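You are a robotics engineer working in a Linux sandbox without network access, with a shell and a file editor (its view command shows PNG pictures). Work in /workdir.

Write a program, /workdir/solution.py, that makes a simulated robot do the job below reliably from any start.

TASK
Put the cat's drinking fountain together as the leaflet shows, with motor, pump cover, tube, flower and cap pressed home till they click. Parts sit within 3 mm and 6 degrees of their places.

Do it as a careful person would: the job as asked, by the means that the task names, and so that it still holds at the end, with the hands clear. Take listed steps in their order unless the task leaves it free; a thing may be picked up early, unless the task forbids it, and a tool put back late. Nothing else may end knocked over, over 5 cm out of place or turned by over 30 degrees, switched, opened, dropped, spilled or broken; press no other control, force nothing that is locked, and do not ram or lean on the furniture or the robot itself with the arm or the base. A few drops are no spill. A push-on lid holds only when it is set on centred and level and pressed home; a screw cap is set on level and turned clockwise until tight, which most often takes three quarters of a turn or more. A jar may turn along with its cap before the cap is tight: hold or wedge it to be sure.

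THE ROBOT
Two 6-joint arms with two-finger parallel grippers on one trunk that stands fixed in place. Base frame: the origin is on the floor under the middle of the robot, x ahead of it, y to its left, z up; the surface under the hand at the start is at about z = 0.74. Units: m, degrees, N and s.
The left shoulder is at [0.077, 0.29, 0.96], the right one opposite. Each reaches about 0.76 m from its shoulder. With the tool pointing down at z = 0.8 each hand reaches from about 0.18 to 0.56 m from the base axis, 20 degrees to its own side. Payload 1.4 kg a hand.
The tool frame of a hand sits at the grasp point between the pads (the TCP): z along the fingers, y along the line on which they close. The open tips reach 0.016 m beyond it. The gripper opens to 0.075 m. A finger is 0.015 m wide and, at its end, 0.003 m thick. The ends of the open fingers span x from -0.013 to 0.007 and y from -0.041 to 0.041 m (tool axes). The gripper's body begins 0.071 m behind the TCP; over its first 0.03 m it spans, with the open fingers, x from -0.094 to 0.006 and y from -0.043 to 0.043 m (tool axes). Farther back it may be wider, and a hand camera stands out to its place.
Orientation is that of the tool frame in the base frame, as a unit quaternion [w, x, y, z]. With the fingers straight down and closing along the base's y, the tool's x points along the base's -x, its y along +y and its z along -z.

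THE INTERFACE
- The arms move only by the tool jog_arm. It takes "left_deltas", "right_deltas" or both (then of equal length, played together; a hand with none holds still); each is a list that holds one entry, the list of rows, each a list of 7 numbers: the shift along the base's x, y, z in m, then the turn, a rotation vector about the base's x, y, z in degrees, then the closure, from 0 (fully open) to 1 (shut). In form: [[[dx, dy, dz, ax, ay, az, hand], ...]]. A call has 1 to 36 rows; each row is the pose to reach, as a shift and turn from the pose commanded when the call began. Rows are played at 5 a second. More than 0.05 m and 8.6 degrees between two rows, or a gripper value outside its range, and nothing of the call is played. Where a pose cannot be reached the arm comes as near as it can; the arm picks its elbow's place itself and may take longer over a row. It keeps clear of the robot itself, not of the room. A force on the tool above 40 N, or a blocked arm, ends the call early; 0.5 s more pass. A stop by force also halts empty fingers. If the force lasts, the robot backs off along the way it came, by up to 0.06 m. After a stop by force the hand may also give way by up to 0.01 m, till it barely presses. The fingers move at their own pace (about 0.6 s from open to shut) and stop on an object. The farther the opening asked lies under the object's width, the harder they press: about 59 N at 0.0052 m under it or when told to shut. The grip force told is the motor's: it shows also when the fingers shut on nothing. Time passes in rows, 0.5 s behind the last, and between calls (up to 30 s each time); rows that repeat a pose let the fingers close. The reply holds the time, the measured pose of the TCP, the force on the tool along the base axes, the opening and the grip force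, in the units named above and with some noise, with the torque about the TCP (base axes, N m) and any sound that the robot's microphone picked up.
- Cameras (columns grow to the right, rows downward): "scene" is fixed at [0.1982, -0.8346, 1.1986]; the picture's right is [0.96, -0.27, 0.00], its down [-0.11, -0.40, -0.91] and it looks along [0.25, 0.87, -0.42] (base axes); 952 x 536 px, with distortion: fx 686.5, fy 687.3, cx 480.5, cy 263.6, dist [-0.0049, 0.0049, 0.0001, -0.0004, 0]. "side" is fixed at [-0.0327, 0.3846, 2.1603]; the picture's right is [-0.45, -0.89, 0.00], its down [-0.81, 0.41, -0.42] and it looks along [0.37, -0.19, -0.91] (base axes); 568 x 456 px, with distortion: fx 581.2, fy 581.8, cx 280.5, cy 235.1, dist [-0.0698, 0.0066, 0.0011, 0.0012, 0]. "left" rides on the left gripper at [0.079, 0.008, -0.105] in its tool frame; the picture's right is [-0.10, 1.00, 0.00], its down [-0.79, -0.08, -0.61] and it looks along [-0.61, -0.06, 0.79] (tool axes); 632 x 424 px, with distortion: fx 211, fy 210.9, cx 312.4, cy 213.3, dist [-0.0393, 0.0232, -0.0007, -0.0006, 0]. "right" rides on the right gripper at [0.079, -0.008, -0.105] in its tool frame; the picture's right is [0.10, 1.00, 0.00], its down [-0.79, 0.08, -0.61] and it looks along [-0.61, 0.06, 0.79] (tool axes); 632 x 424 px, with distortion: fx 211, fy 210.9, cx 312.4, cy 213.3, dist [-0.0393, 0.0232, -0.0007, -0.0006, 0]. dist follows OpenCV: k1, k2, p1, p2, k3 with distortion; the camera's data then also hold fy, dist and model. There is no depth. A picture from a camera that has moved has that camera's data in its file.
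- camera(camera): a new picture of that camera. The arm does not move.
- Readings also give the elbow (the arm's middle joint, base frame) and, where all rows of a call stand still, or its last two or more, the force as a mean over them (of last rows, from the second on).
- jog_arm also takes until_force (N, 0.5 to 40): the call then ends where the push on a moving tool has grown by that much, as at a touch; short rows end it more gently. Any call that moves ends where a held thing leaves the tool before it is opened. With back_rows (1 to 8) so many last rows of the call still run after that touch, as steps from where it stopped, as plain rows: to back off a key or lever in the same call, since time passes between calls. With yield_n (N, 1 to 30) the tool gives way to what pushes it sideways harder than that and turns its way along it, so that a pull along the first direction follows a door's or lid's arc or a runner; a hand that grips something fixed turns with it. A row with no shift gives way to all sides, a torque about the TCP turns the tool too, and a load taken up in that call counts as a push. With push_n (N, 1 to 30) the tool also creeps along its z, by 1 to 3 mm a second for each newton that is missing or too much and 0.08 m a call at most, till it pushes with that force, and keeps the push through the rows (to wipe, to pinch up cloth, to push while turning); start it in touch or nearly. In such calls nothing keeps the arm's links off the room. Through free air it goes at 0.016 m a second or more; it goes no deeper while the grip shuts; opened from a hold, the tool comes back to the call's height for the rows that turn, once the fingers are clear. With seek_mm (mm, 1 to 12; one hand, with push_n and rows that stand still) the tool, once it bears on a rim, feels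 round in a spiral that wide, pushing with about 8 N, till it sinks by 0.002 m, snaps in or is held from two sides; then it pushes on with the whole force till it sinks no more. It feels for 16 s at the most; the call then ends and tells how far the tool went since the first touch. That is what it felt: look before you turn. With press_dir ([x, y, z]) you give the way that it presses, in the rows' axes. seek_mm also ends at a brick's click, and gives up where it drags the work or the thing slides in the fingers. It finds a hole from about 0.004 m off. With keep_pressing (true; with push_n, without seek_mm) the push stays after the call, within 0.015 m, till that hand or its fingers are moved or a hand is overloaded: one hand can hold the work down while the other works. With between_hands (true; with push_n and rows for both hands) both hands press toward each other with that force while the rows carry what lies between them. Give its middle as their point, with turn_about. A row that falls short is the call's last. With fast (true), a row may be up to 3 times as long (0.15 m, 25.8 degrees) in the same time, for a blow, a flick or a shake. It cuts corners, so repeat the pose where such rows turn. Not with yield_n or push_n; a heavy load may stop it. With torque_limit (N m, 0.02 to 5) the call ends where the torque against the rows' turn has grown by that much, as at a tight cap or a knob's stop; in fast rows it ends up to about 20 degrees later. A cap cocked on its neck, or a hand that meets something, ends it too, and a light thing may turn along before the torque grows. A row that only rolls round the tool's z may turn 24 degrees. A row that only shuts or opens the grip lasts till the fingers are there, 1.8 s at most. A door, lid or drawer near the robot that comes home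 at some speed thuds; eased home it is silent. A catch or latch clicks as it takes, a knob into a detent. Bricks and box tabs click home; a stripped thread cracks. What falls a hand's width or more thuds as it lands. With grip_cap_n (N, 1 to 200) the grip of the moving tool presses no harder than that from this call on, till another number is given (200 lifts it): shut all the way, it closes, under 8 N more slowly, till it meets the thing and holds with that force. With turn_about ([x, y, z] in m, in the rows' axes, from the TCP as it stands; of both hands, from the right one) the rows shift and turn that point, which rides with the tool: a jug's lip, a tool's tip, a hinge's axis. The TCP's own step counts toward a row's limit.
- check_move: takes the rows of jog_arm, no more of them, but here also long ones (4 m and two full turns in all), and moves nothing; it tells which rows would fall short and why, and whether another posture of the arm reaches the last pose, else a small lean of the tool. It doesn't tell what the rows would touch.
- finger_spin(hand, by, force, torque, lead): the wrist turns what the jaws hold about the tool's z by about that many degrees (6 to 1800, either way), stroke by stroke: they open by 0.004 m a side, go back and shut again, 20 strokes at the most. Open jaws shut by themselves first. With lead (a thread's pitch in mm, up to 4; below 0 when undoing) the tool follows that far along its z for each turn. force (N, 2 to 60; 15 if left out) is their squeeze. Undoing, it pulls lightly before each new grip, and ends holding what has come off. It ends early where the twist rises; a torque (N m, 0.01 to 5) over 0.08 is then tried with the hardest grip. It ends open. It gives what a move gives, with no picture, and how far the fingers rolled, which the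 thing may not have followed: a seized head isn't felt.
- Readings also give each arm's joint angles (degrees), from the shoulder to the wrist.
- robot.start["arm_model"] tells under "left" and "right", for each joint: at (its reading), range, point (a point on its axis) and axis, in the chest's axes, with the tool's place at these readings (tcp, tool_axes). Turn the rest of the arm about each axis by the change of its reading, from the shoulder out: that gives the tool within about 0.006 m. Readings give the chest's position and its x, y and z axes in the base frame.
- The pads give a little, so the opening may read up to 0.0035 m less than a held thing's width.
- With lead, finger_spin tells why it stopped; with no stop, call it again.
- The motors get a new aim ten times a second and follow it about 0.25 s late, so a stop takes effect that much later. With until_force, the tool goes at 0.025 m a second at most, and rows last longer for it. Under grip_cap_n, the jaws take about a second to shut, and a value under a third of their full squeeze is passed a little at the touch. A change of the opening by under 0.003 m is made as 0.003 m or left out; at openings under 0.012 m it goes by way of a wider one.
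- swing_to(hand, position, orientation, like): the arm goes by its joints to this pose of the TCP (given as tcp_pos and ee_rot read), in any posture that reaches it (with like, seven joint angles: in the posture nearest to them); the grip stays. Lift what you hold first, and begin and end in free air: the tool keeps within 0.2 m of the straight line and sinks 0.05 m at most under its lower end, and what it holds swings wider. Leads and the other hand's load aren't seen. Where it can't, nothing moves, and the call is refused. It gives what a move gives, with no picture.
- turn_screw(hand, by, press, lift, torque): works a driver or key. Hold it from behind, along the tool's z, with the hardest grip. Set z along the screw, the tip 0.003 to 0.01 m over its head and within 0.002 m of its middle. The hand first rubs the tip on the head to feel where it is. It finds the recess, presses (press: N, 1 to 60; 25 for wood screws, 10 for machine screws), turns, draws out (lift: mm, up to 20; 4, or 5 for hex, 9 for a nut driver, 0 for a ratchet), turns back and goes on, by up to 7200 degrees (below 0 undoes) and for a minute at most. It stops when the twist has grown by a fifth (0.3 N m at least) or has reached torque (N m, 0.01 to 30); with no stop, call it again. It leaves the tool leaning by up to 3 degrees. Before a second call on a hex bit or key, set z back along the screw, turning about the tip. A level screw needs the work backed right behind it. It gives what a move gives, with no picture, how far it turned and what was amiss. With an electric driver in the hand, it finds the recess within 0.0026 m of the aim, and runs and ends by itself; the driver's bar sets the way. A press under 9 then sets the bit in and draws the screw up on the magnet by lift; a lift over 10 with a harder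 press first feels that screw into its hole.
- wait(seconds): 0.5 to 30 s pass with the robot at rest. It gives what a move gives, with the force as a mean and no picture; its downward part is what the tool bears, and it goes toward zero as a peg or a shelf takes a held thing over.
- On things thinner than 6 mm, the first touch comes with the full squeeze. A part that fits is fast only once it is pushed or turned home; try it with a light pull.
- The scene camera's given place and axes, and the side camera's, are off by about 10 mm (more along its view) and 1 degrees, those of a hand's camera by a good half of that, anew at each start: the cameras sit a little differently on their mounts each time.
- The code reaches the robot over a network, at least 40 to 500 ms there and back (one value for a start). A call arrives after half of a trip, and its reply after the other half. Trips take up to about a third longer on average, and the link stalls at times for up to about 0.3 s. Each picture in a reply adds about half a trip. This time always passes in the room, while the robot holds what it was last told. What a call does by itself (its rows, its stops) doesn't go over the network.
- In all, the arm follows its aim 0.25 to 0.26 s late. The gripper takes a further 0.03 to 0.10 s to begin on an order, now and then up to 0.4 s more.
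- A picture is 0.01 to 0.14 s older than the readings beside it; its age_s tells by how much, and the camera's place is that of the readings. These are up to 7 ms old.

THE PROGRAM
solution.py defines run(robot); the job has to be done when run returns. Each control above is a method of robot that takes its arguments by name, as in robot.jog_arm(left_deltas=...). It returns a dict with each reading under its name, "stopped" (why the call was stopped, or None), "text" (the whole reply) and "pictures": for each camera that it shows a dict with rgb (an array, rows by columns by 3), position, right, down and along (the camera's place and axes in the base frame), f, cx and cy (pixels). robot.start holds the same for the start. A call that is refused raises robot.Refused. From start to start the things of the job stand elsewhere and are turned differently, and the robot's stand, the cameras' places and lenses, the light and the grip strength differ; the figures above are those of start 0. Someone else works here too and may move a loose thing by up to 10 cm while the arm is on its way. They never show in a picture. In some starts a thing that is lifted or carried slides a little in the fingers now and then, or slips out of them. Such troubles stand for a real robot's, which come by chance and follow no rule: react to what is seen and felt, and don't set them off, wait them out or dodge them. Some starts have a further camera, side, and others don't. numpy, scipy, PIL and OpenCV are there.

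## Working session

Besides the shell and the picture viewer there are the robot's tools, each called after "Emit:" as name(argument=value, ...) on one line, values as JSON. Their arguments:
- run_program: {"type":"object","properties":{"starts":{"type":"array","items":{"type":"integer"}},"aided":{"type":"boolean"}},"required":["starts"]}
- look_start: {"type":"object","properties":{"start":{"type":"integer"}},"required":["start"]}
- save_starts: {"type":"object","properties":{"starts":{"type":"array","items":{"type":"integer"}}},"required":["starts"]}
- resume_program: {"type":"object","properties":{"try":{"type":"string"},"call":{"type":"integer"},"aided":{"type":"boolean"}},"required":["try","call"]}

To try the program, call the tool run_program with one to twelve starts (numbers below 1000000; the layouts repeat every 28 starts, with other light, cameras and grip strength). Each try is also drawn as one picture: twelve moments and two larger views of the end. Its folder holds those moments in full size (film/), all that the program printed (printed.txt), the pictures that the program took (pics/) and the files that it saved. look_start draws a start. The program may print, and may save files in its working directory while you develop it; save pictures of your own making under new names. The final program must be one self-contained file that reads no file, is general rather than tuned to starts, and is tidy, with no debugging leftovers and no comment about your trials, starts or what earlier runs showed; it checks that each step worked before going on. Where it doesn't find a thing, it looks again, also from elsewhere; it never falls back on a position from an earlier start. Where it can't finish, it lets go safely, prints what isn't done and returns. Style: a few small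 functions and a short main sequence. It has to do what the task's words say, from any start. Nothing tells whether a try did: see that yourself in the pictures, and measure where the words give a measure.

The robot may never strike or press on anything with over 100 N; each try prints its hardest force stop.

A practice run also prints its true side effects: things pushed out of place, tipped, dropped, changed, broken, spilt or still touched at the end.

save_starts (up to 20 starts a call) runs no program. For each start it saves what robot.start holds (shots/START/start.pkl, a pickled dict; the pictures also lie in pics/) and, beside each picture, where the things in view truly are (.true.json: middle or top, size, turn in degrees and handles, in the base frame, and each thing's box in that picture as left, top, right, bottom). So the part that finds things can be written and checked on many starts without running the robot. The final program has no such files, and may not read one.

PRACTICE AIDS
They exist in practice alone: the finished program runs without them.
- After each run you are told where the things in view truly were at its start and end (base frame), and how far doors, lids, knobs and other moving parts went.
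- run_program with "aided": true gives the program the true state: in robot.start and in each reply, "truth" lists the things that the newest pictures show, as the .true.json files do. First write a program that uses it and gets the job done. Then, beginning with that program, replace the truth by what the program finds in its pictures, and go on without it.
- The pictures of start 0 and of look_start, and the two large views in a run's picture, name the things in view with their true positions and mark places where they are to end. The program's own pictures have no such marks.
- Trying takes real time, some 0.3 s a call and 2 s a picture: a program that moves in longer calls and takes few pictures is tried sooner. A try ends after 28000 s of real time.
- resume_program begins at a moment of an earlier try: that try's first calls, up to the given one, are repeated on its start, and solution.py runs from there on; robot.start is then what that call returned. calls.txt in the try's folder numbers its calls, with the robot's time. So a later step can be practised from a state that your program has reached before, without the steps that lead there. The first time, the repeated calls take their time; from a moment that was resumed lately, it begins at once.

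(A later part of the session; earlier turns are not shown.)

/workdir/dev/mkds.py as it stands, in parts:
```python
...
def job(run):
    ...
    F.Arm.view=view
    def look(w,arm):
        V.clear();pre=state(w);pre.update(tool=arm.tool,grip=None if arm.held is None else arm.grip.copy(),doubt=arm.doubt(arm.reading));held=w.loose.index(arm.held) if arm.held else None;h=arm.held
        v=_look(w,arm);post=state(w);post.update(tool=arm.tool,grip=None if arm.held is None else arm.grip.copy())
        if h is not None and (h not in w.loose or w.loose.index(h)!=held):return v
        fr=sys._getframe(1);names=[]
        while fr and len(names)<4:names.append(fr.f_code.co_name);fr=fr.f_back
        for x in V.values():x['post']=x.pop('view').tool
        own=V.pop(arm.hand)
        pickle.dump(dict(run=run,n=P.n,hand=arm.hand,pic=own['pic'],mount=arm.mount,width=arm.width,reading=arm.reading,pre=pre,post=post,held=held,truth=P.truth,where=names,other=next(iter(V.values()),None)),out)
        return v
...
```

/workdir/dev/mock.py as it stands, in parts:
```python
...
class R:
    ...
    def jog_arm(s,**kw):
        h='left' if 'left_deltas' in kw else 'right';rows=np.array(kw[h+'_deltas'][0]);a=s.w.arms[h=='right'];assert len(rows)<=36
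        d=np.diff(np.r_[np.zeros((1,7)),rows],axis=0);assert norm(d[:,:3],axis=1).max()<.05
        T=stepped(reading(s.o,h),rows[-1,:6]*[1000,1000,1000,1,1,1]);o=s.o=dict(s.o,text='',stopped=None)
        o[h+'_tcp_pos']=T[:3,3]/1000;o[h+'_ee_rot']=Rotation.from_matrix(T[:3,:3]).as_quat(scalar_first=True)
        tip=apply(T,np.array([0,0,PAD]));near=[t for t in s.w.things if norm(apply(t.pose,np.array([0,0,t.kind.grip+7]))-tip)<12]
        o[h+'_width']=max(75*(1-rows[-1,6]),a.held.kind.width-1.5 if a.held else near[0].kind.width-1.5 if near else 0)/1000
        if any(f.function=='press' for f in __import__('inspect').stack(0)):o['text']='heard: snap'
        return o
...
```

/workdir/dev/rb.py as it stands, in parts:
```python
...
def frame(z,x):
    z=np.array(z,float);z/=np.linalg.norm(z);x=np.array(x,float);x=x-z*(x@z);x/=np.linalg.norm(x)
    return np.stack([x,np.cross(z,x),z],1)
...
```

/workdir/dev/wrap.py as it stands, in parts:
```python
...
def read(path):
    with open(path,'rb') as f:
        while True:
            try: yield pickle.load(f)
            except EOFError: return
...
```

```bash
cd /workdir; cat src/h_world* src/i_plan*
```

```text
# ---------------------------------------------------------------- what is known of the workplace

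def overall(matches):
    count = sum(match.count for match in matches.values())
    return Match(count, sum(match.count * match.share for match in matches.values()) / max(count, 1))


class Workplace:
    """The arms, the table and the parts on it, kept up to date with each picture."""

    def __init__(self, robot):
        self.arms = [Arm(robot, 'left'), Arm(robot, 'right')]
        self.fountain = []          # the basin, then the parts that sit in it
        self.loose = []
        self.lost = []              # things that are not where they were
        self.seen = []              # the things that the last picture showed where they are taken to be
        self.site = np.zeros(3)     # where the basin was last found to stand well
        self.table = height_map([]) > 0
        self.room = height_map([])

    @property
    def things(self):
        return self.fountain + self.loose

    @property
    def basin(self):
        return self.fountain[0]

    @property
    def clicks_due(self):
        return sum(thing.kind.clicks for thing in self.fountain) - sum(arm.clicks for arm in self.arms)

    def other(self, arm):
        return self.arms[arm is self.arms[0]]

    def nearest(self, point):
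        return min(self.arms, key=lambda arm: arm.distance(point))

    def ground(self, without=None):
        return Ground([thing for thing in self.things if thing is not without], self.room)

    def look(self, arm, pushed=False):
        view = arm.view()
        if arm.held:
            if arm.width < arm.held.kind.width - 6:
                raise Trouble(f'the {arm.held.kind.name} has slipped')
            self.match_held(view, pushed)
        if arm.held and self.other(arm).post == 'watching':
            view = self.watch(arm)
        else:
            self.match(view)
        if arm.held:
            arm.held.pose = arm.tool @ arm.grip
        return view

    def match_held(self, view, pushed):
        """Finds how the held part lies in the fingers. A push may swivel it there; its distance hardly shows."""
        arm, thing = view.arm, view.arm.held
        frame, closing = view.tool @ shift(z=PAD), view.tool[:3, 1]
        axis = unit(np.cross(np.cross(closing, (view.tool @ arm.grip)[:3, 2]), closing))
        frame[:3, :3] = np.c_[np.cross(closing, axis), closing, axis]

        def fitted(swivel, doubt=(.5, 1.4, .7, 2, 2)):
            thing.pose = frame @ turn('y', swivel) @ inv(frame) @ view.tool @ arm.grip
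            body = Body([thing], frame, (1 if thing.kind.square else .04, *doubt))
            return fit(view, [body], self.things)[thing].share, thing.pose

        share, pose = fitted(0)
        others = [fitted(swivel) for swivel in (-5, 5) if pushed or share < .55]
        others += [fitted(0, (.5, 4, 1, 8, 4))] if share < .55 else []
        thing.pose = max([(max(share + (.08 if pushed else .2), .6), pose)] + others, key=lambda entry: entry[0])[1]
        arm.held_share = share
        arm.grip = inv(view.tool) @ thing.pose

    def watch(self, arm):
        """Finds a held part from the other hand, for it hides the fountain from its own."""
        thing, view = arm.held, self.other(arm).view()
        self.match(view)
        if fit(view, [on_table(thing, 4, 4, 1, 1.5)], self.things)[thing].share > .45:
            arm.learn(arm.reading, thing.pose @ inv(arm.grip))
        return view

    def match(self, view):
        """Finds where the tool is among the things, and looks for those that are not in their places."""
        held = [arm.held for arm in self.arms]
        groups = [self.fountain] + [[thing] for thing in self.loose if thing not in held and norm(thing.middle - view.eye) < 450]
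        tool, poses, doubt = view.tool, [thing.pose for thing in self.things], view.arm.doubt(view.reading)
        doubt *= view.arm.post != 'watching'
        groups, missed, self.seen = [group for group in groups if group], [], []
        while groups:
            matches = fit(view, [on_table(group[0], 2.5, spin=1.5)._replace(things=group) for group in groups], self.things, doubt)
            matches = [overall({thing: matches[thing] for thing in group}) for group in groups]
            self.shares = {group[0]: match for group, match in zip(groups, matches)}
            poor = [count > 0 and share < .45 for count, share in matches]
            if not any(poor):
                self.seen = [thing for group, match in zip(groups, matches) if match.count >= 12 for thing in group]
                view.arm.learn(view.reading, view.tool)
                break
            missed += [group for group, match, bad in zip(groups, matches, poor) if bad and match.count >= 20]
            groups = [group for group, bad in zip(groups, poor) if not bad]
            view.tool = tool
            for thing, pose in zip(self.things, poses):
                thing.pose = pose
        for group in missed:
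            if self.follow(view, group):
                self.seen += group
            else:
                group[0].misses += 1
                if group[0].misses > 3:
                    self.lose(group[0])
        for thing in self.seen:
            thing.misses = 0

    def follow(self, view, group):
        """Looks for a thing that may have been moved: a large one by its outline, a small one by its colour."""
        thing, poses = group[0], [member.pose for member in group]
        if thing.kind.square:
            for doubt in (10, 44):
                match = overall(fit(view, [on_table(thing, doubt, spin=3)._replace(things=group)], self.things))
                if match.count > 150 and match.share > .6:
                    return True
                for member, pose in zip(group, poses):
                    member.pose = pose
            return False
        found = [sighting for sighting in sightings(view, [(thing.kind, thing.lying)])
                 if sighting.quality > .45 and norm(sighting.thing.middle - thing.middle) < 130]
        for best, *_ in choose(found, [thing.kind], taken=[other for other in self.things if other is not thing]):
            thing.pose = settled(best)
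        return thing.pose is not poses[0]

    def lose(self, thing):
        """Takes it that a thing is not where it was."""
        thing.misses = 4
        self.loose = [other for other in self.loose if other is not thing]
        self.lost = [other for other in self.lost if other is not thing] + [thing]

    def missing(self):
        kinds = [BASIN] + STEPS
        for thing in self.things:
            kinds.remove(thing.kind)
        return kinds

    def complete(self):
        return not self.missing() and self.basin.misses < 4

    def take_in(self, found, least=.1):
        """Adds the missing things that the sightings show."""
        for best, *_ in choose(found, self.missing(), taken=self.things, least=least):
            (self.fountain if best.thing.kind is BASIN else self.loose).append(Thing(best.thing.kind, settled(best)))


# ---------------------------------------------------------------- planning

HOP = 3.0       # the cost of setting a part down on the way and gripping it anew
TAKE, LEAVE = 16, 10    # how much wider than a part the fingers open to take it, and to leave it in its seat


def grasp_at(height, lean):
    """The tool's pose in a part's frame when it has this lean and its fingertips are at this height."""
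    tip = 5 * np.cos(np.radians(lean)) + 6 * abs(np.sin(np.radians(lean)))
    return shift(z=height + tip) @ pointing(0, lean) @ shift(z=-PAD)


def grasps_for(thing):
    kind = thing.kind
    leans = range(-120, 121, 5) if thing.lying else range(0 if kind.square else -50, 51, 5)
    return np.array([turn('z', spin) @ grasp_at(kind.grip, lean)
                     for lean in leans for spin in range(0, 90 if kind.square else 1, 15)])


def spins_for(kind):
    """The turns about its axis that leave a part as it is."""
    return turn('z', np.arange(0, 360, 90 if kind.square else 15))


def strain(arm, tools, ground, opening, rise, seat=False, most=25):
    """How awkward the tool's poses are to come down to from rise mm higher; endless where they cannot be had."""
    cost = np.full(len(tools), np.inf)
    leeway = np.minimum(arm.leeway(tools), arm.leeway(raised(tools, rise)))
    fine = leeway > 0
    tools = tools[fine]
    lean, wrist = angle_of(-tools[:, 2, 0], -tools[:, 2, 2]), arm.joints_for(tools)[:, 4:] - [90, 0]
    cost[fine] = (ground.crowding(apply(np.float32(tools), np.float32(hand_points(min(opening, WIDEST)))))
                  + ((lean - 8) / (14 if seat else 45)) ** 2 + ((wrist / [60, 140]) ** 2).sum(1)
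                  + 2 * np.maximum(1 - leeway[fine] / 25, 0) ** 2)
    return np.where(cost < most, cost, np.inf)


def strain_at(arm, kind, places, grasps, ground, seat=False, most=25):
    """The same for each place, each grasp of a part there and each spin, if the fingers point down and close level."""
    holds = spins_for(kind) @ grasps[:, None]
    upward = np.einsum('pi,gsij->jpgs', places[:, 2, :3], holds[..., :3, 1:3])
    slant = np.where(places[:, 2, 2] > .6, .15, .55)[:, None, None]
    place, grasp, spin = fine = np.nonzero((abs(upward[0]) < slant) & (upward[1] < -.55))
    opening, rise = (LEAVE, max(kind.mouth + 12, 85) - kind.home) if seat else (TAKE, 20)
    cost = np.full(upward.shape[1:], np.inf)
    tools = raised(places[place] @ holds[grasp, spin], kind.drop * seat)
    cost[fine] = strain(arm, tools, ground, kind.width + opening, rise, seat, most)
    return cost


def free_places(work, thing, ground, barred=False):
    """Poses in which a part can rest on the table, clear of its edge and of all else."""
    kind = thing.kind
    free = (cv2.erode(np.uint8(work.table), disc(16)) > 0) & (ground.grown(12) == 0) & ~np.asarray(barred)
    spots = GRID[::7, ::7].reshape(-1, 3) * [1, 1, 0]
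    spots = spots[free[cells_of(spots)] & (np.min([arm.distance(spots) for arm in work.arms], 0) < 580)]
    rests = list(turn('z', np.arange(0, 90 if kind.square else 1, 15)) @ resting(kind))
    if thing.lying:
        rests += list(turn('z', np.arange(0, 360, 30)) @ resting(kind, True))
    skin, found = skin_points(kind, 10), []
    for rest in rests:
        places = shifted(np.tile(rest, (len(spots), 1, 1)), spots)
        places = places[free[cells_of(apply(places, skin))].all(-1)]
        places = places[np.argsort(norm(places[:, :3, 3] - (work.basin.middle + thing.middle) / 2, axis=1))]
        found.append(places[:100 if kind.square else 200] if rest[2, 2] > .6 else places[:120:4])
    return np.concatenate(found)


def free_seats(work, kind):
    """The seats for a part that are still empty, in the basin's frame."""
    seats = [shift(x, y, kind.home) for x, y in kind.seats]
    taken = [(inv(work.basin.pose) @ thing.pose)[:3, 3] for thing in work.fountain if thing.kind is kind]
    return np.array([seat for seat in seats if all(norm(seat[:3, 3] - spot) > 10 for spot in taken)])


Move = namedtuple('Move', 'arm grasp place is_seat')


def next_move(work, thing, barred=None):
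    """The first move on the easiest way for a part to its seat, or else out of a barred area.

    The way may lead over places on the table where the part is gripped anew or by the other hand.
    """
    kind, ground, grasps = thing.kind, work.ground(thing), grasps_for(thing)

    def costs(places, seat=False):
        return np.stack([strain_at(arm, kind, places, grasps, ground, seat) for arm in work.arms], 1)

    here, tools = costs(thing.pose[None])[0], thing.pose @ spins_for(kind) @ grasps[:, None]
    for arm, tool in thing.failed:
        here[work.arms.index(arm)] += 4 * (np.einsum('gsij,ij->gs', tools[..., :3, :3], tool[:3, :3]) > 2.8)
    if barred is None:
        goals = free_seats(work, kind)
        at_goals = costs(work.basin.pose @ goals, True).min(-1)
    else:
        goals = free_places(work, thing, ground, barred)
        at_goals = costs(goals).min(-1)
        at_goals += at_goals.min((1, 2), keepdims=True, initial=np.inf)
    onward = direct = at_goals.min(0, initial=np.inf)
    if (here.min(-1) + direct).min() >= here.min() + direct.min() + HOP:
        stops = free_places(work, thing, ground)
        at_stops = costs(stops).min(-1)
        for _ in range(2):
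            via = at_stops + (at_stops + onward).min((1, 2), keepdims=True, initial=np.inf) + HOP
            onward = np.minimum(direct, via.min(0, initial=np.inf))
    total = here + onward[..., None]
    if np.isinf(total.min()):
        return None
    hand, grasp, spin = np.unravel_index(total.argmin(), total.shape)
    arrives = direct[hand, grasp] <= onward[hand, grasp]
    place = goals[at_goals[:, hand, grasp].argmin()] if arrives else stops[via[:, hand, grasp].argmin()]
    return Move(work.arms[hand], spins_for(kind)[spin] @ grasps[grasp], place, arrives and barred is None)


def spun_to_suit(work, arm, places, seat=False):
    """Which of the places suits the part as it lies in the fingers, and turned how."""
    kind = arm.held.kind
    cost = strain_at(arm, kind, places, inv(arm.grip)[None], work.ground(arm.held), seat, 120)[:, 0]
    if np.isinf(cost.min(initial=np.inf)):
        raise Trouble(f'the {kind.name} lies badly in the fingers')
    place, spin = np.unravel_index(cost.argmin(), cost.shape)
    return places[place] @ spins_for(kind)[spin]


def swept(thing, by, margin):
    """The part of the table that a thing passes over when it is shifted, with a margin."""
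    points = apply(thing.pose, skin_points(thing.kind, 10))
    area = outline_mask(height_map([]).shape, [np.c_[cells_of(np.r_[points, points + by])[::-1]]])
    return cv2.dilate(area, disc(margin)) > 0


def in_the_way(work, area):
    return [thing for thing in work.loose if area[cells_of(apply(thing.pose, skin_points(thing.kind, 10)))].any()]


def hindrance(work, basin):
    """How awkward a fountain in this place makes it to take the farthest parts, and to get at the seats by its wall."""
    ground = Ground([basin] + [Thing(kind, raised(basin.pose, kind.home)) for kind in (SLEEVE, TUBE)], work.room)
    far = [thing for thing in work.loose if work.nearest(thing.middle).distance(thing.middle) > 530 and not thing.lying]
    seated = [Thing(kind, basin.pose @ shift(*kind.seats[0], kind.home)) for kind in (CARTRIDGE, FLOAT)]
    return sum(min(15, *(strain_at(arm, thing.kind, thing.pose[None], grasps_for(thing), ground, thing in seated).min()
                         for arm in work.arms)) for thing in far + seated)


def basin_shift(work):
    """The shift of the basin that brings it well within reach and disturbs the fewest parts."""
    def effort(by):
        left, right = (arm.distance(work.basin.middle + by) for arm in work.arms)
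        reach = (.12 * max(min(left, right) - 510, 0) + np.interp(left, (510, 545, 590), (0, 1.5, 7))
                 + np.interp(right, (530, 570, 610), (0, 1.5, 6)))
        if not by.any():
            return reach
        if not work.table[cells_of(apply(shifted(work.basin.pose, by), lattice([-88, 88], [-88, 88], [0])))].all():
            return np.inf
        aside = in_the_way(work, swept(work.basin, by, 14))
        return reach + 1.5 + norm(by) / 70 + sum(1 + 5 * thing.kind.square for thing in aside)

    shifts = lattice(np.arange(-150, 1, 10.0), np.arange(-120, 121, 20.0), [0])
    options = sorted(((effort(by), by) for by in shifts), key=lambda option: option[0])[:60]
    return min(options, key=lambda option: option[0] + hindrance(work, Thing(BASIN, shifted(work.basin.pose, option[1]))))[1]


def wall_grasp(work, by):
    """The arm and the grasp of the basin's wall with which it is best shifted."""
    grasps = np.array([turn('z', wall) @ shift(along, side * 77.6) @ grasp_at(BASIN.grip, lean) for wall in range(0, 360, 90)
                       for side in (-1, 1) for along in range(-45, 46, 15) for lean in range(0, 41, 5)])
    tools, ground = work.basin.pose @ grasps, work.ground(work.basin)
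    cost = np.array([strain(arm, tools, ground, 30, 35) + strain(arm, shifted(tools, by), ground, 30, 35) for arm in work.arms])
    if np.isinf(cost.min()):
        raise Trouble('the basin is out of reach')
    hand, grasp = np.unravel_index(cost.argmin(), cost.shape)
    return work.arms[hand], grasps[grasp]


def dragging_grasp(work, arm, thing):
    """The pose of the shut fingers, in a far part's frame, from which they come down on its top or behind its rim."""
    top = apply(thing.pose, skin_points(thing.kind, 10))[:, 2].max()
    spot = shift(*thing.middle[:2], top + 6) @ turn('z', arm.heading(thing.middle))
    if thing.kind.square:
        spot = spot @ shift(-58 / abs((inv(thing.pose) @ spot)[:2, 0]).max())
    tools = np.array([spot @ pointing(0, lean) @ turn('z', roll) @ shift(z=-TIP) for lean in range(20, 66, 5) for roll in (-90, 90)])
    cost = strain(arm, tools, work.ground(thing), 0, 20)
    if np.isinf(cost.min()):
        work.lose(thing)
        raise Trouble(f'the {thing.kind.name} is out of reach')
    return inv(thing.pose) @ tools[cost.argmin()]


def pressing_grasp(work, thing):
    """The arm and the tool's pose, in a seated part's frame, with which fingertips best press on it."""
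    grasps = np.array([grasp_at(thing.kind.face[0] + 6, lean) for lean in range(0, 46, 5)])
    cost = np.array([strain_at(arm, thing.kind, thing.pose[None], grasps, work.ground(thing), True)[0] for arm in work.arms])
    if np.isinf(cost.min()):
        raise Trouble(f'the {thing.kind.name} is out of reach')
    hand, grasp, spin = np.unravel_index(cost.argmin(), cost.shape)
    return work.arms[hand], spins_for(thing.kind)[spin] @ grasps[grasp]
```

```bash
cd /workdir; cat src/c_view* src/d_find*
```

```text
# ---------------------------------------------------------------- pictures

# The two edges of a finger that its camera sees against the room (tool axes, y from the pad).
FINGER_OUTER = np.array([(5.6, 2.4, 15.8), (5.7, 5.4, -.3), (5.8, 7.4, -11.6), (5.9, 12.9, -25.1),
                         (5.9, 18.7, -38.8), (5.9, 22.3, -47.7)])
FINGER_INNER = np.array([(6, .3, 16), (-5, 0, 15.7), (-13.2, .1, 7.1), (-18.5, .1, .8), (-31.3, 1, -13),
                         (-41.1, 1.6, -24)])
FINGER_ROOT = np.array([(7, 0, -68), (7, 23, -53), (7, 23, -68), (-94, 0, -68), (-94, 8, -68)])
PALM = np.array([(x, y, z) for x in (8, -90) for y in (-50, 50) for z in (-64, -110)])
TONES = np.float32([(1 / 3, .82, .47), (1 / 3, 0, -.94), (1 / 3, -.82, .47)])     # to brightness and two hues


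def both_fingers(points, opening):
    points = points + [0, opening / 2, 0]
    return [points, points * [1, -1, 1]]


@dataclass(eq=False)
class Fingers:
    pose: np.ndarray
    opening: float

    def edges(self, eye):
        pieces = []
        for line, outward in ((FINGER_OUTER, 1), (FINGER_INNER, -1)):
            for points, sign in zip(both_fingers(line, self.opening), (outward, -outward)):
                along = np.diff(points, axis=0)
                pieces += [(points[:-1] + share * along, unit(along), 0 * along + [0, sign, 0], 0 * along + LIGHTER)
                           for share in (.1, .3, .5, .7, .9)]
        return map(np.concatenate, zip(*pieces))


def sample(image, pixels, how=cv2.INTER_LINEAR):
    """An image's values at pixels (an array of rows of them)."""
    pixels = np.clip(pixels, -9, 9999).astype(np.float32)
    if not pixels.size:
        return np.zeros(pixels.shape[:2] + image.shape[2:], image.dtype)
    return cv2.remap(image, pixels, None, how, borderMode=cv2.BORDER_REPLICATE)


def contrast(before, after, side):
    """How strong the edges between two samples are; nothing where they change the wrong way."""
    change = after - before
    return np.sqrt(np.einsum('...i,...i', change, change)) * (np.einsum('...i,...i', change, np.float32(side)) >= 0)


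def outline_mask(shape, pixel_sets):
    mask = np.zeros(shape[:2], np.uint8)
    for pixels in pixel_sets:
        cv2.fillConvexPoly(mask, cv2.convexHull(np.round(np.clip(pixels, -9999, 9999)).astype(np.int32)), 1)
    return mask


class View:
    """A hand camera's picture, with the best guess of where the tool truly was."""

    def __init__(self, picture, tool, mount, opening=None):
        self.tool, self.mount = tool, mount
        self.focal = np.array([picture['f'], picture.get('fy', picture['f'])])
        self.centre = np.array([picture['cx'], picture['cy']])
        self.lens = np.array(picture.get('dist', [0] * 5), float)
        self.rgb = np.asarray(picture['rgb'], np.float32)
        self.smooth = cv2.GaussianBlur(self.rgb @ TONES / self.rgb.mean(), (0, 0), .6)
        covers = [] if opening is None else both_fingers(np.r_[FINGER_OUTER, FINGER_INNER, FINGER_ROOT], opening) + [PALM]
        mask = outline_mask(self.rgb.shape, [self.project(apply(tool, points)) for points in covers])
        mask[[0, -1]] = mask[:, [0, -1]] = 1
        self.clear = 1 - cv2.dilate(mask, np.ones((5, 5), np.uint8))

    @property
    def eye(self):
        return apply(self.tool, self.mount[:3, 3])

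    def project(self, points):
        points = apply(inv(self.tool @ self.mount), points)
        depth = np.maximum(points[..., 2], .3 * np.hypot(points[..., 0], points[..., 1]) + 1e-6)
        x, y = points[..., 0] / depth, points[..., 1] / depth
        k1, k2, p1, p2, k3 = self.lens
        r = x * x + y * y
        stretch = 1 + r * (k1 + r * (k2 + r * k3))
        bent = [x * stretch + 2 * p1 * x * y + p2 * (r + 2 * x * x), y * stretch + 2 * p2 * x * y + p1 * (r + 2 * y * y)]
        return np.stack(bent, -1) * self.focal + self.centre

    def shows(self, points):
        return sample(self.clear, self.project(points)[None], cv2.INTER_NEAREST)[0] > 0

    def find_edges(self, pixels, normals, side, reach):
        """How far along their normals the picture's edges lie from the pixels, and how sure each is."""
        steps = np.arange(-reach - 1, reach + 1.1, .5)
        lines = pixels[:, None] + normals[:, None] * steps[:, None]
        beside = (normals[:, ::-1] * [1, -1])[:, None]
        profile = sum(sample(self.smooth, lines + k * beside, cv2.INTER_CUBIC) for k in (-1, 0, 1)) / 3
        strength = contrast(profile[:, :-2], profile[:, 2:], side[:, None])
        low, middle, high, steps = strength[:, :-2], strength[:, 1:-1], strength[:, 2:], steps[2:-2]
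        score = (middle >= np.maximum(low, high)) * np.minimum(middle, .15) * np.exp(-(steps / reach) ** 2)
        best = np.arange(len(pixels)), score.argmax(1)
        low, middle, high = low[best], middle[best], high[best]
        offset = steps[best[1]] + np.clip(.25 * (low - high) / np.minimum(low - 2 * middle + high, -1e-9), -.25, .25)
        return offset, np.clip((middle - .012) / .05, 0, 1) * (score[best] > 0)


# ---------------------------------------------------------------- fitting outlines to a picture

# Things that move as one: the frame of their freedom, and how far they may be off in it (mm, degrees).
Body = namedtuple('Body', 'things frame doubt')
Edges = namedtuple('Edges', 'points normals side weight')
Match = namedtuple('Match', 'count share')


def visible_edges(view, thing, scene):
    points, along, outward, side = thing.edges(apply(inv(thing.pose), view.eye))
    keep = view.shows(apply(thing.pose, points))
    keep[keep] = ~hidden(apply(thing.pose, points[keep]), view.eye, scene, thing)
    at, ahead, outside = view.project(apply(thing.pose, np.array([points, points + .1 * along, points + .1 * outward])))
    normals = unit(ahead - at)[:, ::-1] * [1, -1]
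    normals *= np.where(((outside - at) * normals).sum(1) < 0, -1, 1)[:, None]
    return Edges(points[keep], normals[keep], side[keep], np.minimum(6 * norm(ahead - at, axis=1), 1.5)[keep])


def gather(edges, things):
    """The edges of several things as one set, in the base frame."""
    placed = [edges[thing]._replace(points=apply(thing.pose, edges[thing].points)) for thing in things]
    return Edges(*map(np.concatenate, zip(*placed)))


def best_shift(view, edges, frame, doubt):
    """The shift in a frame, within two and a half times the doubt, that lays the edges best on the picture's."""
    points, normals, side, _ = (values[::len(edges.points) // 160 + 1] for values in edges)
    if len(points) < 8 or max(doubt) < 1.5:
        return np.zeros(3)
    spacing = max(1.2 if min(doubt) < 1.5 else 2.0, max(doubt) / 16)
    counts = [int(2.5 * value / spacing) * (value >= 1.5) for value in doubt]
    shifts = spacing * np.stack(np.meshgrid(*[np.arange(-n, n + 1) for n in counts]), -1).reshape(-1, 3)
    pixels = view.project(points + (shifts @ frame[:3, :3].T)[:, None])
    across, along = (np.minimum(contrast(sample(view.smooth, pixels - 1.5 * way), sample(view.smooth, pixels + 1.5 * way), sign), .3)
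                     for way, sign in ((normals, side), (normals[:, ::-1] * [1, -1], EITHER)))
    score = (across - .7 * along).mean(1) - .001 * ((shifts / np.maximum(doubt, 1.5)) ** 2).sum(1)
    return shifts[score.argmax()]


def fit(view, bodies, scene, tool_doubt=(0,) * 6, search=True):
    """Moves the bodies and the view's tool till the outlines lie on the picture's edges.

    Tells for each thing how many of its edge points should show, and which share of them does.
    """
    things = list(dict.fromkeys(thing for body in bodies for thing in body.things))
    bodies = [Body(things, view.tool, tool_doubt)] + bodies
    doubt = np.maximum([body.doubt for body in bodies], 1e-3)
    moved = np.zeros(doubt.shape)

    def move(index, step):
        moved[index] += step
        frame = bodies[index].frame
        motion = frame @ twist(step) @ inv(frame)
        if index == 0:
            view.tool = inv(motion) @ view.tool
        else:
            for thing in bodies[index].things:
                thing.pose = motion @ thing.pose

    edges = {thing: visible_edges(view, thing, scene) for thing in things}
    if search:
        for index, body in enumerate(bodies):
            move(index, np.r_[best_shift(view, gather(edges, body.things), body.frame, doubt[index, :3]), 0, 0, 0])
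        edges = {thing: visible_edges(view, thing, scene) for thing in things}
    owner = np.repeat(np.arange(len(things)), [len(edges[thing].side) for thing in things])
    if len(owner) == 0:
        return dict.fromkeys(things, Match(0, 0))
    members = [np.isin(owner, [things.index(thing) for thing in body.things])[:, None] for body in bodies]
    for reach in (4, 3, 2, 1.5, 1.5):
        points, normals, side, worth = gather(edges, things)
        pixels = view.project(points)
        offset, sure = view.find_edges(pixels, normals, side, reach)
        slope = ((view.project(points + .01 * np.eye(3)[:, None]) - pixels) * normals).sum(-1).T / .01
        effect = np.hstack([member * np.c_[slope @ body.frame[:3, :3],
                                           np.radians(np.cross(points - body.frame[:3, 3], slope) @ body.frame[:3, :3])]
                            for member, body in zip(members, bodies)])
        steps, firmness = np.zeros(doubt.size), doubt.ravel() ** -2
        for _ in range(3):
            weight = worth * sure / (1 + ((offset - effect @ steps) * 3 / reach) ** 2)
            steps = np.linalg.solve(effect.T * weight @ effect + np.diag(firmness),
                                    effect.T @ (weight * offset) - firmness * moved.ravel())
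        for index, step in enumerate(steps.reshape(-1, 6)):
            move(index, step)
    met = sure * (abs(offset) < .8)
    return {thing: Match((owner == k).sum(), met[owner == k].sum() / max(1, (owner == k).sum()))
            for k, thing in enumerate(things)}


def true_mount(picture, tool, opening):
    """Where a camera sits on its gripper, from where it shows the fingers."""
    camera = shift(*1000 * np.array(picture['position']))
    camera[:3, :3] = Rotation.from_matrix(np.transpose([picture[key] for key in ('right', 'down', 'along')])).as_matrix()
    view, fingers = View(picture, tool, inv(tool) @ camera), Fingers(tool, opening)
    match = fit(view, [Body([fingers], camera, (5.5, 5.5, 5.5, .5, .5, .5))], [])[fingers]
    return inv(fingers.pose) @ camera, match.share


# ---------------------------------------------------------------- finding parts by colour

# Warmth, tint and brightness (logarithms, against the table's wood): from, to.
COLOURS = {
    'wood': ((-.1, .09), (-.035, .035), (-.8, .4)),
    'teal': ((-.7, -.36), (-.18, -.02), (-.9, .5)),
    'blue': ((-1.1, -.46), (.07, .3), (-1.3, .2)),
    'red': ((-.02, .6), (.2, .8), (-1.6, 0)),
    'yellow': ((.1, .8), (-.7, -.18), (-.6, .7)),
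    'green': ((-.4, .03), (-.7, -.09), (-1.1, .3)),
    'beige': ((-.23, -.12), (-.03, .02), (-.1, .6)),
    'white': ((-.42, -.22), (0, .09), (.05, 1)),
    'grey': ((-.44, -.27), (.02, .1), (-.42, .22)),
    'pale': ((-.42, -.2), (0, .09), (-.5, 1)),
    'black': ((-.46, -.15), (-.01, .11), (-1.8, -.45))}
CELL = 4.0
GRID = np.stack(np.meshgrid(np.arange(120, 930, CELL), np.arange(-780, 780, CELL), [TABLE], indexing='ij'), -1)[:, :, 0]

Sighting = namedtuple('Sighting', 'thing view quality')


def shades(view):
    """The picture in warmth, tint and brightness against the table's wood."""
    red, green, blue = np.log(cv2.GaussianBlur(view.rgb, (0, 0), .7) + 8).transpose(2, 0, 1)
    image = np.dstack([(red - blue) / 2, (red + blue) / 2 - green, green])
    points = GRID[::3, 45:-45:3].reshape(-1, 3)
    values = sample(image, view.project(points)[None])[0]
    wood = view.shows(points) & (values[:, 0] > .26) & (values[:, 2] > 3.9)
    return image - np.median(values[wood], 0) if wood.any() else image


def likeness(image, colour):
    excess = [np.maximum(low - channel, channel - high) / soft
              for channel, (low, high), soft in zip(cv2.split(image), COLOURS[colour], (.05, .03, .2))]
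    return np.clip(1 - np.maximum.reduce(excess), 0, 1)


def plan_view(view, image, level):
    """The image laid out over the grid at a level, and where it is seen well."""
    points = (GRID + [0, 0, level - TABLE]).astype(np.float32)
    near = norm(points - view.eye, axis=-1) < 580
    pixels = np.zeros(near.shape + (2,), np.float32)
    pixels[near] = view.project(points[near])
    return sample(image, pixels), sample(view.clear, pixels, cv2.INTER_NEAREST)


def bare_wood(view, image):
    values, seen = plan_view(view, image, TABLE)
    return likeness(values, 'wood') * seen


def stencils(kind, pose, level):
    """Averaging masks for a level cut through a resting part: its face, a band round that, the table round it."""
    count = int((1.42 * kind.radius + kind.height / 2 + 12) / CELL)
    steps = CELL * np.arange(-count, count + 1)
    points = apply(inv(pose), np.stack(np.meshgrid(steps, steps, [level], indexing='ij'), -1)[:, :, 0])
    face = kind.solids[0]
    away = outside(face, points)
    hole = (spread(face, points) < face.inner) & (pose[2, 2] > .6) & (not face.square)
    return [np.float32(mask / mask.sum()) for mask in ((away < 0) & ~hole, (away >= 0) & (away < 4), (away > 4) & (away < 12))]


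def candidates(view, image, wood, kind, lying):
    """Poses where the picture has a patch of the part's colour, shape and size on the wood, best first."""
    face, rest = kind.solids[0], resting(kind, lying)
    level = Thing(kind, rest).middle[2] if lying else TABLE + face.high - (6 if kind is ROTOR else 1.5)
    values, seen = plan_view(view, image, level)
    colour, green = (likeness(values, name) * seen for name in (face.colour, 'green'))
    if kind is BASIN:
        colour *= likeness(plan_view(view, image, TABLE + 2)[0], face.colour)
    poses = turn('z', np.arange(0, 180, 12) if lying else np.arange(0, 90, 7.5) if kind.square else [0]) @ rest
    masks = [stencils(kind, pose, level) for pose in poses]
    scores = np.array([cv2.filter2D(colour, -1, inside - around, borderType=cv2.BORDER_CONSTANT)
                       for inside, _, around in masks])
    best, found = scores.max(0), []
    for i, j in np.argwhere((best > .25) & (best == cv2.dilate(best, np.ones((9, 9))))):
        k = scores[:, i, j].argmax()
        _, band, around = masks[k]
        score = best[i, j] * min(1, (cv2.getRectSubPix(wood, around.shape, (float(j), float(i))) * around).sum() / .4)
        if kind is FILTER:
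            score *= min(1, (cv2.getRectSubPix(green, band.shape, (float(j), float(i))) * band).sum() / .25)
        if score > .25:
            found.append((shift(*GRID[i, j, :2]) @ poses[k], score))
    return sorted(found, key=lambda entry: -entry[1])[:1 + len(kind.seats)]


def on_table(thing, doubt, lift=.2, tilt=.1, spin=4):
    """A thing's freedom where it rests on the table."""
    return Body([thing], shift(*thing.middle), (doubt, doubt, lift, tilt, tilt, spin))


def sightings(view, sought):
    """All places where the picture may show the sought parts (kind, lying), each fitted and rated."""
    image, found = shades(view), []
    wood = bare_wood(view, image)
    for kind, lying in sought:
        for pose, score in candidates(view, image, wood, kind, lying):
            middle = Thing(kind, pose).middle
            for angle in (0, 180) if lying else kind.turns:
                thing = Thing(kind, shift(*middle) @ turn('z', angle) @ shift(*-middle) @ pose)
                for _ in range(2 * kind.square):
                    fit(view, [on_table(thing, 8, 1.4, 1, 8)], [thing])
                match = fit(view, [on_table(thing, 6 if lying else 3, 5, 2, 8)], [thing], search=False)[thing]
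                if match.count > 15:
                    found.append(Sighting(thing, view, score * match.share ** 2))
    return found
```

```bash
cd /workdir; cat src/f_survey* src/g_clear*; ls dev runs
```

```text
# ---------------------------------------------------------------- surveying the table

def spot_of(sighting, error):
    """Where a sighted thing's middle lies in the plane, if the arm's readings have this error."""
    thing, view = sighting.thing, sighting.view
    tool = view.arm.truly(view.reading, error)
    eye, middle = apply(tool @ inv(view.tool), np.array([view.eye, thing.middle]))
    height = Thing(thing.kind, resting(thing.kind, thing.lying)).middle[2]
    return (eye + (middle - eye) * (height - eye[2]) / (middle[2] - eye[2]))[:2]


def agree(one, other, within):
    axis = 2 if one.lying else 0
    turned_alike = one.pose[:3, axis] @ other.pose[:3, axis] > .9 or not (one.lying or one.kind is BASIN)
    return one.kind is other.kind and one.lying == other.lying and turned_alike and norm(one.middle - other.middle) < within


def choose(found, wanted, within=14, taken=(), least=.1):
    """The wanted kinds' most likely things, each as its best sightings from the different views."""
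    groups = []
    for seed in found:
        alike = sorted((other for other in found if agree(seed.thing, other.thing, within)), key=lambda other: other.quality)
        groups.append(sorted({other.view: other for other in alike}.values(), key=lambda other: -other.quality))
    wanted, taken, chosen = list(wanted), list(taken), []
    for group in sorted(groups, key=lambda group: -sum(sighting.quality ** 2 for sighting in group)):
        thing = group[0].thing
        free = all(norm((thing.middle - other.middle)[:2]) > .9 * (thing.kind.radius + other.kind.radius) for other in taken)
        if thing.kind in wanted and free and sum(sighting.quality ** 2 for sighting in group) > least:
            wanted.remove(thing.kind)
            taken.append(thing)
            chosen.append(group)
    return chosen


def calibrate(arms, views):
    """Finds the arms' errors roughly, as those that put each part in one place from all views."""
    marks = (SLEEVE, FLOAT, CARTRIDGE, CAP, FLOWER, MOTOR, COVER, HOLDER, DISH)
    found = [sighting for view in views for sighting in sightings(view, [(kind, False) for kind in marks])]
    groups = choose([sighting for sighting in found if sighting.quality > .3], marks, within=70)

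    def misfit(values):
        errors = dict(zip(arms, values.reshape(2, 9) * ARM_DOUBT))
        spots = [np.array([spot_of(sighting, errors[sighting.view.arm]) for sighting in group]) for group in groups]
        drift = [step_between(view.reading, view.arm.truly(view.reading, errors[view.arm]))[:3] for view in views]
        return np.concatenate([(spot - spot.mean(0)).ravel() / 2.5 for spot in spots] + [values, np.ravel(drift) / 12])

    values = least_squares(misfit, np.zeros(18), loss='soft_l1', max_nfev=12).x
    for arm, error in zip(arms, values.reshape(2, 9) * ARM_DOUBT):
        arm.error, arm.error_spread = error, np.diag(ARM_DOUBT / 3) ** 2


def settled(sighting):
    """The pose of a sighted thing, put exactly to rest on the table."""
    thing = sighting.thing
    axis = thing.pose[:3, 2 if thing.lying else 0]
    spot = spot_of(sighting, sighting.view.arm.error)
    return shift(*spot) @ turn('z', angle_of(axis[1], axis[0])) @ resting(thing.kind, thing.lying)


# ---------------------------------------------------------------- keeping clear

FINE = CELL / 2
BENCH = 172, 430, 892      # how far forward, sideways and up the robot keeps its hands off its own stand
FINGER_BACK = np.r_[FINGER_INNER, [(-60, 2, -34), (-80, 2, -46), (-96, 2, -54)]]


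def along_line(corners, spacing):
    corners = np.array(corners, float)
    return np.concatenate([np.linspace(a, b, int(norm(b - a) / spacing) + 1, endpoint=False)
                           for a, b in zip(corners, corners[1:])] + [corners[-1:]])


def lattice(xs, ys, zs):
    return np.stack(np.meshgrid(xs, ys, zs), -1).reshape(-1, 3)


@cache
def hand_points(opening):
    """Points all over the gripper, its camera and the camera's line of sight (tool axes)."""
    finger = np.concatenate([along_line(line, 9) for line in (FINGER_OUTER, FINGER_BACK, FINGER_BACK + [0, 4, 0],
                                                              [(6, 0, 10), (6, 0, -66)])])
    palm = lattice(np.linspace(-94, 6, 7), np.linspace(-43, 43, 6), [-70])
    wrist = np.r_[lattice([-78, -10], [-30, 30], [-110, -160, -200, -240]), lattice([-140, -110], [-35, 0, 35], [-135, -195])]
    camera = unit(lattice([-1, 0, 1], [-1, 0, 1], [0, 1])) * [22, 30, 22] + [88, 0, -120]
    lines = [along_line([(-10, 0, -113), (70, 0, -113)], 12), along_line([(16, 0, -35), (79, 0, -105)], 9)]
    return np.concatenate(both_fingers(finger, opening) + [palm, wrist, camera] + lines)


@cache
def skin_points(kind, spacing):
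    """Points all over a part's outside."""
    pieces = []
    for solid in kind.solids:
        across, up = (np.linspace(low, high, int((high - low) / spacing) + 2)
                      for low, high in ((-solid.outer, solid.outer), (solid.low, solid.high)))
        points = lattice(across, across, up)
        out = spread(solid._replace(x=0, y=0), points)
        points[:, :2] *= (np.clip(out, solid.inner, solid.outer) / (out + 1e-9))[:, None]
        skin = (out > solid.outer - spacing) | (out >= solid.inner - spacing) & np.isin(points[:, 2], up[[0, -1]])
        pieces.append(points[skin] + [solid.x, solid.y, 0])
    return np.concatenate(pieces)


def cells_of(points):
    index = np.floor((points[..., :2] - GRID[0, 0, :2]) / FINE + 1).astype(int)
    return np.clip(index[..., 0], 0, 2 * len(GRID) - 1), np.clip(index[..., 1], 0, 2 * len(GRID[0]) - 1)


def disc(radius):
    return cv2.getStructuringElement(cv2.MORPH_ELLIPSE, (2 * round(radius / FINE) + 1,) * 2)


def height_map(things):
    heights = np.zeros((2 * len(GRID), 2 * len(GRID[0])), np.float32)
    for thing in things:
        points = apply(thing.pose, skin_points(thing.kind, 1.4))
        np.maximum.at(heights, cells_of(points), np.float32(points[:, 2] - TABLE))
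    return heights


def table_map(views, things):
    """Where the table is: the bare wood that the views show, and the things that stand on it."""
    wood = np.max([bare_wood(view, shades(view)) for view in views], 0)
    wood = np.kron(cv2.blur(wood, (3, 3)), np.ones((2, 2))) > .6
    table = cv2.morphologyEx(np.uint8(wood | (cv2.dilate(height_map(things), disc(8)) > 0)), cv2.MORPH_CLOSE, disc(22))
    patches, _ = ndimage.label(ndimage.binary_fill_holes(cv2.morphologyEx(table, cv2.MORPH_OPEN, disc(14))))
    return patches == np.bincount(patches[patches > 0], minlength=2).argmax()


def room_map(table):
    """The heights of what may stand round the table: all behind and beside it is taken for a wall."""
    before = np.cumsum(table[::-1], 0)[::-1] > 0
    return np.float32(np.clip(8 * (FINE * ndimage.distance_transform_edt(~before) - 6), 0, 600))


def over_bench(points, margin):
    """How far points have to rise to be clear of the robot's stand."""
    near = (points[..., 0] < BENCH[0] + margin) & (abs(points[..., 1]) < BENCH[1] + margin)
    return near * (BENCH[2] + margin - points[..., 2])


class Ground:
    """The heights over the table of what a hand has to keep clear of."""

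    def __init__(self, things, room):
        heights, self.room = height_map(things), room
        self.grown = cache(lambda margin: cv2.dilate(heights, disc(margin)))

    def crowding(self, points):
        """A cost for each set of points: the higher, the nearer they come to something."""
        cells, above = cells_of(points), points[..., 2] - TABLE
        limits = ((self.grown(2), 1, 25), (self.grown(6), 2, 1), (self.grown(12), 3, .3), (self.room, -9, 2))
        cost = sum(weight * np.sqrt((heights[cells] + spare > above).sum(-1)) for heights, spare, weight in limits)
        return np.where(over_bench(points, 0).max(-1) > 0, np.inf, cost)

    def lift(self, points):
        """How far each set of points has to rise to pass well over everything."""
        needed = np.maximum(self.grown(24)[cells_of(points)] + 20, 55)
        return np.maximum(needed + TABLE - points[..., 2], over_bench(points, 5)).max(-1).clip(0)
dev:
__pycache__
aa.py
ba.pkl
ba.py
ba_im.pkl
baapply.py
c1.py
c2.py
c3.py
cam0.pkl
cam1.pkl
cam10.pkl
cam11.pkl
cam2.pkl
cam3.pkl
cam4.pkl
cam5.pkl
cam6.pkl
cam7.pkl
cam8.pkl
cam9.pkl
col.pkl
cs.py
ds
dsl.py
e1.pkl
e1.py
e2.pkl
e2.py
e3.pkl
e4.pkl
e5.pkl
e6.pkl
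e7.pkl
ed.py
ev.pkl
ev.py
f1.py
ff.py
ff2.py
fing.pkl
fountain.py
g1.py
g2.py
hd.py
k2.py
kin.py
kp.pkl
kp.py
kp2.py
kp3.py
kp4.py
lab.py
mkds.py
mock.py
mock.txt
mod.py
ms.pkl
ms.py
ms2.py
mv.py
o1.txt
o2.txt
oor.py
p
p.out
probe7.py
prof.pkl
prof.py
prof2.py
q
rb.py
rect.py
replay.py
s0.pkl
s1.pkl
s10.pkl
s11.pkl
s2.pkl
s3.pkl
s4.pkl
s5.pkl
s6.pkl
s7.pkl
s8.pkl
s9.pkl
sh2.py
sh3.py
sh4.py
sh5.py
sheet.py
show.py
sl.py
stub.py
sv.py
svb.py
t1.py
t10.py
t11.py
t12.py
t13.py
t14.py
t15.py
t2.py
t3.py
t4.py
t5.py
t6.py
t7.py
t8.py
t9.py
tj.py
tj2.py
tj_012_start12.pkl
tj_012_start17.pkl
tz.py
vis.py
w1.py
w2.py
w3.pkl
w3.py
w4.py
wrap.py

runs:
003_start0
004_start0
005_start1
006_start19
007_start19
008_start19
009_start19
010_start19
011_start0
011_start1
011_start10
011_start11
011_start2
011_start3
011_start4
011_start5
011_start6
011_start7
011_start8
011_start9
012_start12
012_start17
012_start19
012_start2
013_start12
014_start12
015_start0
015_start12
015_start17
015_start19
015_start2
015_start5
015_start7
015_start9
016_start0
017_start0
018_start1
018_start12
018_start4
018_start5
019_start1
019_start12
019_start4
019_start5
020_start10
020_start3
021_start12
021_start4
021_start5
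021_start8
```

```bash
cd /workdir/dev; python - <<'E'
s=open('mock.py').read()
s=s.replace("def look(w,arm):","def look(w,arm,pushed=False):")
s=s.replace("if any(f.function=='press' for f in __import__('inspect').stack(0)):o['text']='heard: snap'","st=__import__('inspect').stack(0)\n        if any(f.function=='press' for f in st) and not any(f.function=='press_on' and f.frame.f_locals['thing'].kind is F.CARTRIDGE for f in st):o['text']='heard: snap'")
open('mock.py','w').write(s)
E
python -c "import lab"; timeout 550 python mock.py 0 3 2>&1 | tail -20; cat mkds.py; cat kp.py; cat tz.py; cat q
```

```text
The fountain is put together.
0 468 calls 15s
The fountain is put together.
3 516 calls 19s
# replays runs with the code they ran with and stores each look with the state before and after it
import sys,os,types,pickle
os.environ.setdefault('OMP_NUM_THREADS','1');os.environ.setdefault('OPENBLAS_NUM_THREADS','1')
import numpy as np,wrap
from multiprocessing import Pool
def state(w): return dict(f=[(t.kind.name,t.pose.copy()) for t in w.fountain],l=[(t.kind.name,t.pose.copy()) for t in w.loose])
def job(run):
    F=types.ModuleType('used');sys.modules['used']=F;exec(open('/workdir/runs/%s/used.txt'%run).read(),F.__dict__)
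    P=wrap.Proxy(None,'/workdir/runs/%s/log.pkl'%run,None,None);out=open('ds/%s.pkl'%run,'wb');_look=F.Workplace.look;_view=F.Arm.view;V={};F.print=lambda *a:0
    def view(a):
        t,d=a.tool,a.doubt(a.reading);v=_view(a);pic=dict(P.o['pictures'][a.hand]);pic['rgb']=np.asarray(pic['rgb'],np.uint8)
        V[a.hand]=dict(hand=a.hand,pic=pic,mount=a.mount,width=a.width,reading=a.reading,tool=t,doubt=d,view=v);return v
    F.Arm.view=view
    def look(w,arm):
        V.clear();pre=state(w);pre.update(tool=arm.tool,grip=None if arm.held is None else arm.grip.copy(),doubt=arm.doubt(arm.reading));held=w.loose.index(arm.held) if arm.held else None;h=arm.held
        v=_look(w,arm);post=state(w);post.update(tool=arm.tool,grip=None if arm.held is None else arm.grip.copy())
        if h is not None and (h not in w.loose or w.loose.index(h)!=held):return v
        fr=sys._getframe(1);names=[]
        while fr and len(names)<4:names.append(fr.f_code.co_name);fr=fr.f_back
        for x in V.values():x['post']=x.pop('view').tool
        own=V.pop(arm.hand)
        pickle.dump(dict(run=run,n=P.n,hand=arm.hand,pic=own['pic'],mount=arm.mount,width=arm.width,reading=arm.reading,pre=pre,post=post,held=held,truth=P.truth,where=names,other=next(iter(V.values()),None)),out)
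        return v
    F.Workplace.look=look
    try:F.run(P)
    except BaseException as e:print(run,P.n,repr(e)[:80])
if __name__=='__main__':Pool(2,maxtasksperchild=1).map(job,sys.argv[1:],1)
from lab import *
import wrap,pickle
rows=[]
for run in sys.argv[1:]:
    last={};tr={}
    for l in open('/workdir/runs/%s/trace.txt'%run):
        p=l.split()
        if len(p)>3 and p[1]=='jog':tr[int(p[0][1:])]=p[3]
    for n,(name,kw,o) in enumerate(wrap.read('/workdir/runs/%s/log.pkl'%run)):
        if name!='jog_arm':continue
        hand='left' if 'left_deltas' in kw else 'right'
        d=np.array(kw[hand+'_deltas'][0][-1]);T=pose_in(o,hand)
        W=np.r_[o.get(hand+'_mean force',o[hand+'_ft_force']),o[hand+'_wrist_torque']]
        rows.append(dict(run=run,n=n,hand=hand,d=d[:6]*[1000,1000,1000,1,1,1],T=T,W=W,what=tr.get(n),stopped=o['stopped'],heard=' '.join(re.findall('heard:.*',o['text'])),truth={u['name']+str(i if 'carbon' in u['name'] else ''):(u['centre'],u['tilt']) for i,u in enumerate(o.get('truth') or [])},keys=[k for k in o if k.startswith(hand)] if n<5 else None))
pickle.dump(rows,open('kp.pkl','wb'));print(len(rows),rows[0]['keys'])
import sys,wrap,numpy as np
run,a,b=sys.argv[1],int(sys.argv[2]),int(sys.argv[3]);names=sys.argv[4].split(',')
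for n,(name,kw,o) in enumerate(wrap.read('/workdir/runs/%s/log.pkl'%run)):
    if n>b:break
    if n>=a:
        t=o.get('truth') or []
        s=' | '.join('%s %s t%s'%(u['name'][-6:],(1000*np.array(u['centre'])).round(1).tolist(),u['tilt']) for k in names for u in t if k in u['name'])
        h=[l for l in o['text'].split('\n') if 'heard' in l]
        hand='left' if 'left_deltas' in kw else 'right' if 'right_deltas' in kw else None
        f=(o.get(hand+'_mean force') or o.get(hand+'_ft_force'),o.get(hand+'_wrist_torque')) if hand else ''
        print(n,name[:3],s,f,*h)
#!/bin/bash
# q RUN from to : compact trace
./p $1 $2 $3 400 | sed 's/ jog / /;s/relerr /e/;s/ tilt / t/;s/ foot / f/;s/ lag / L/;s/ look / @/;s/ corr / /;s/ held / h/' | cut -c1-${4:-125}
```

```bash
cd /workdir; cat solution.py; sed -i 's/def look(w,arm):/def look(w,arm,**kw):/; s/v=_look(w,arm);/v=_look(w,arm,**kw);/' dev/mkds.py; df -h /workdir | tail -1; du -sh runs dev/ds
```

```text
import sys
sys.path.insert(0,'/workdir/dev')
import wrap
def run(robot): wrap.main(robot)
/dev/vda        252G  9.4G   72G  12% /
5.1G	runs
2.2G	dev/ds
```

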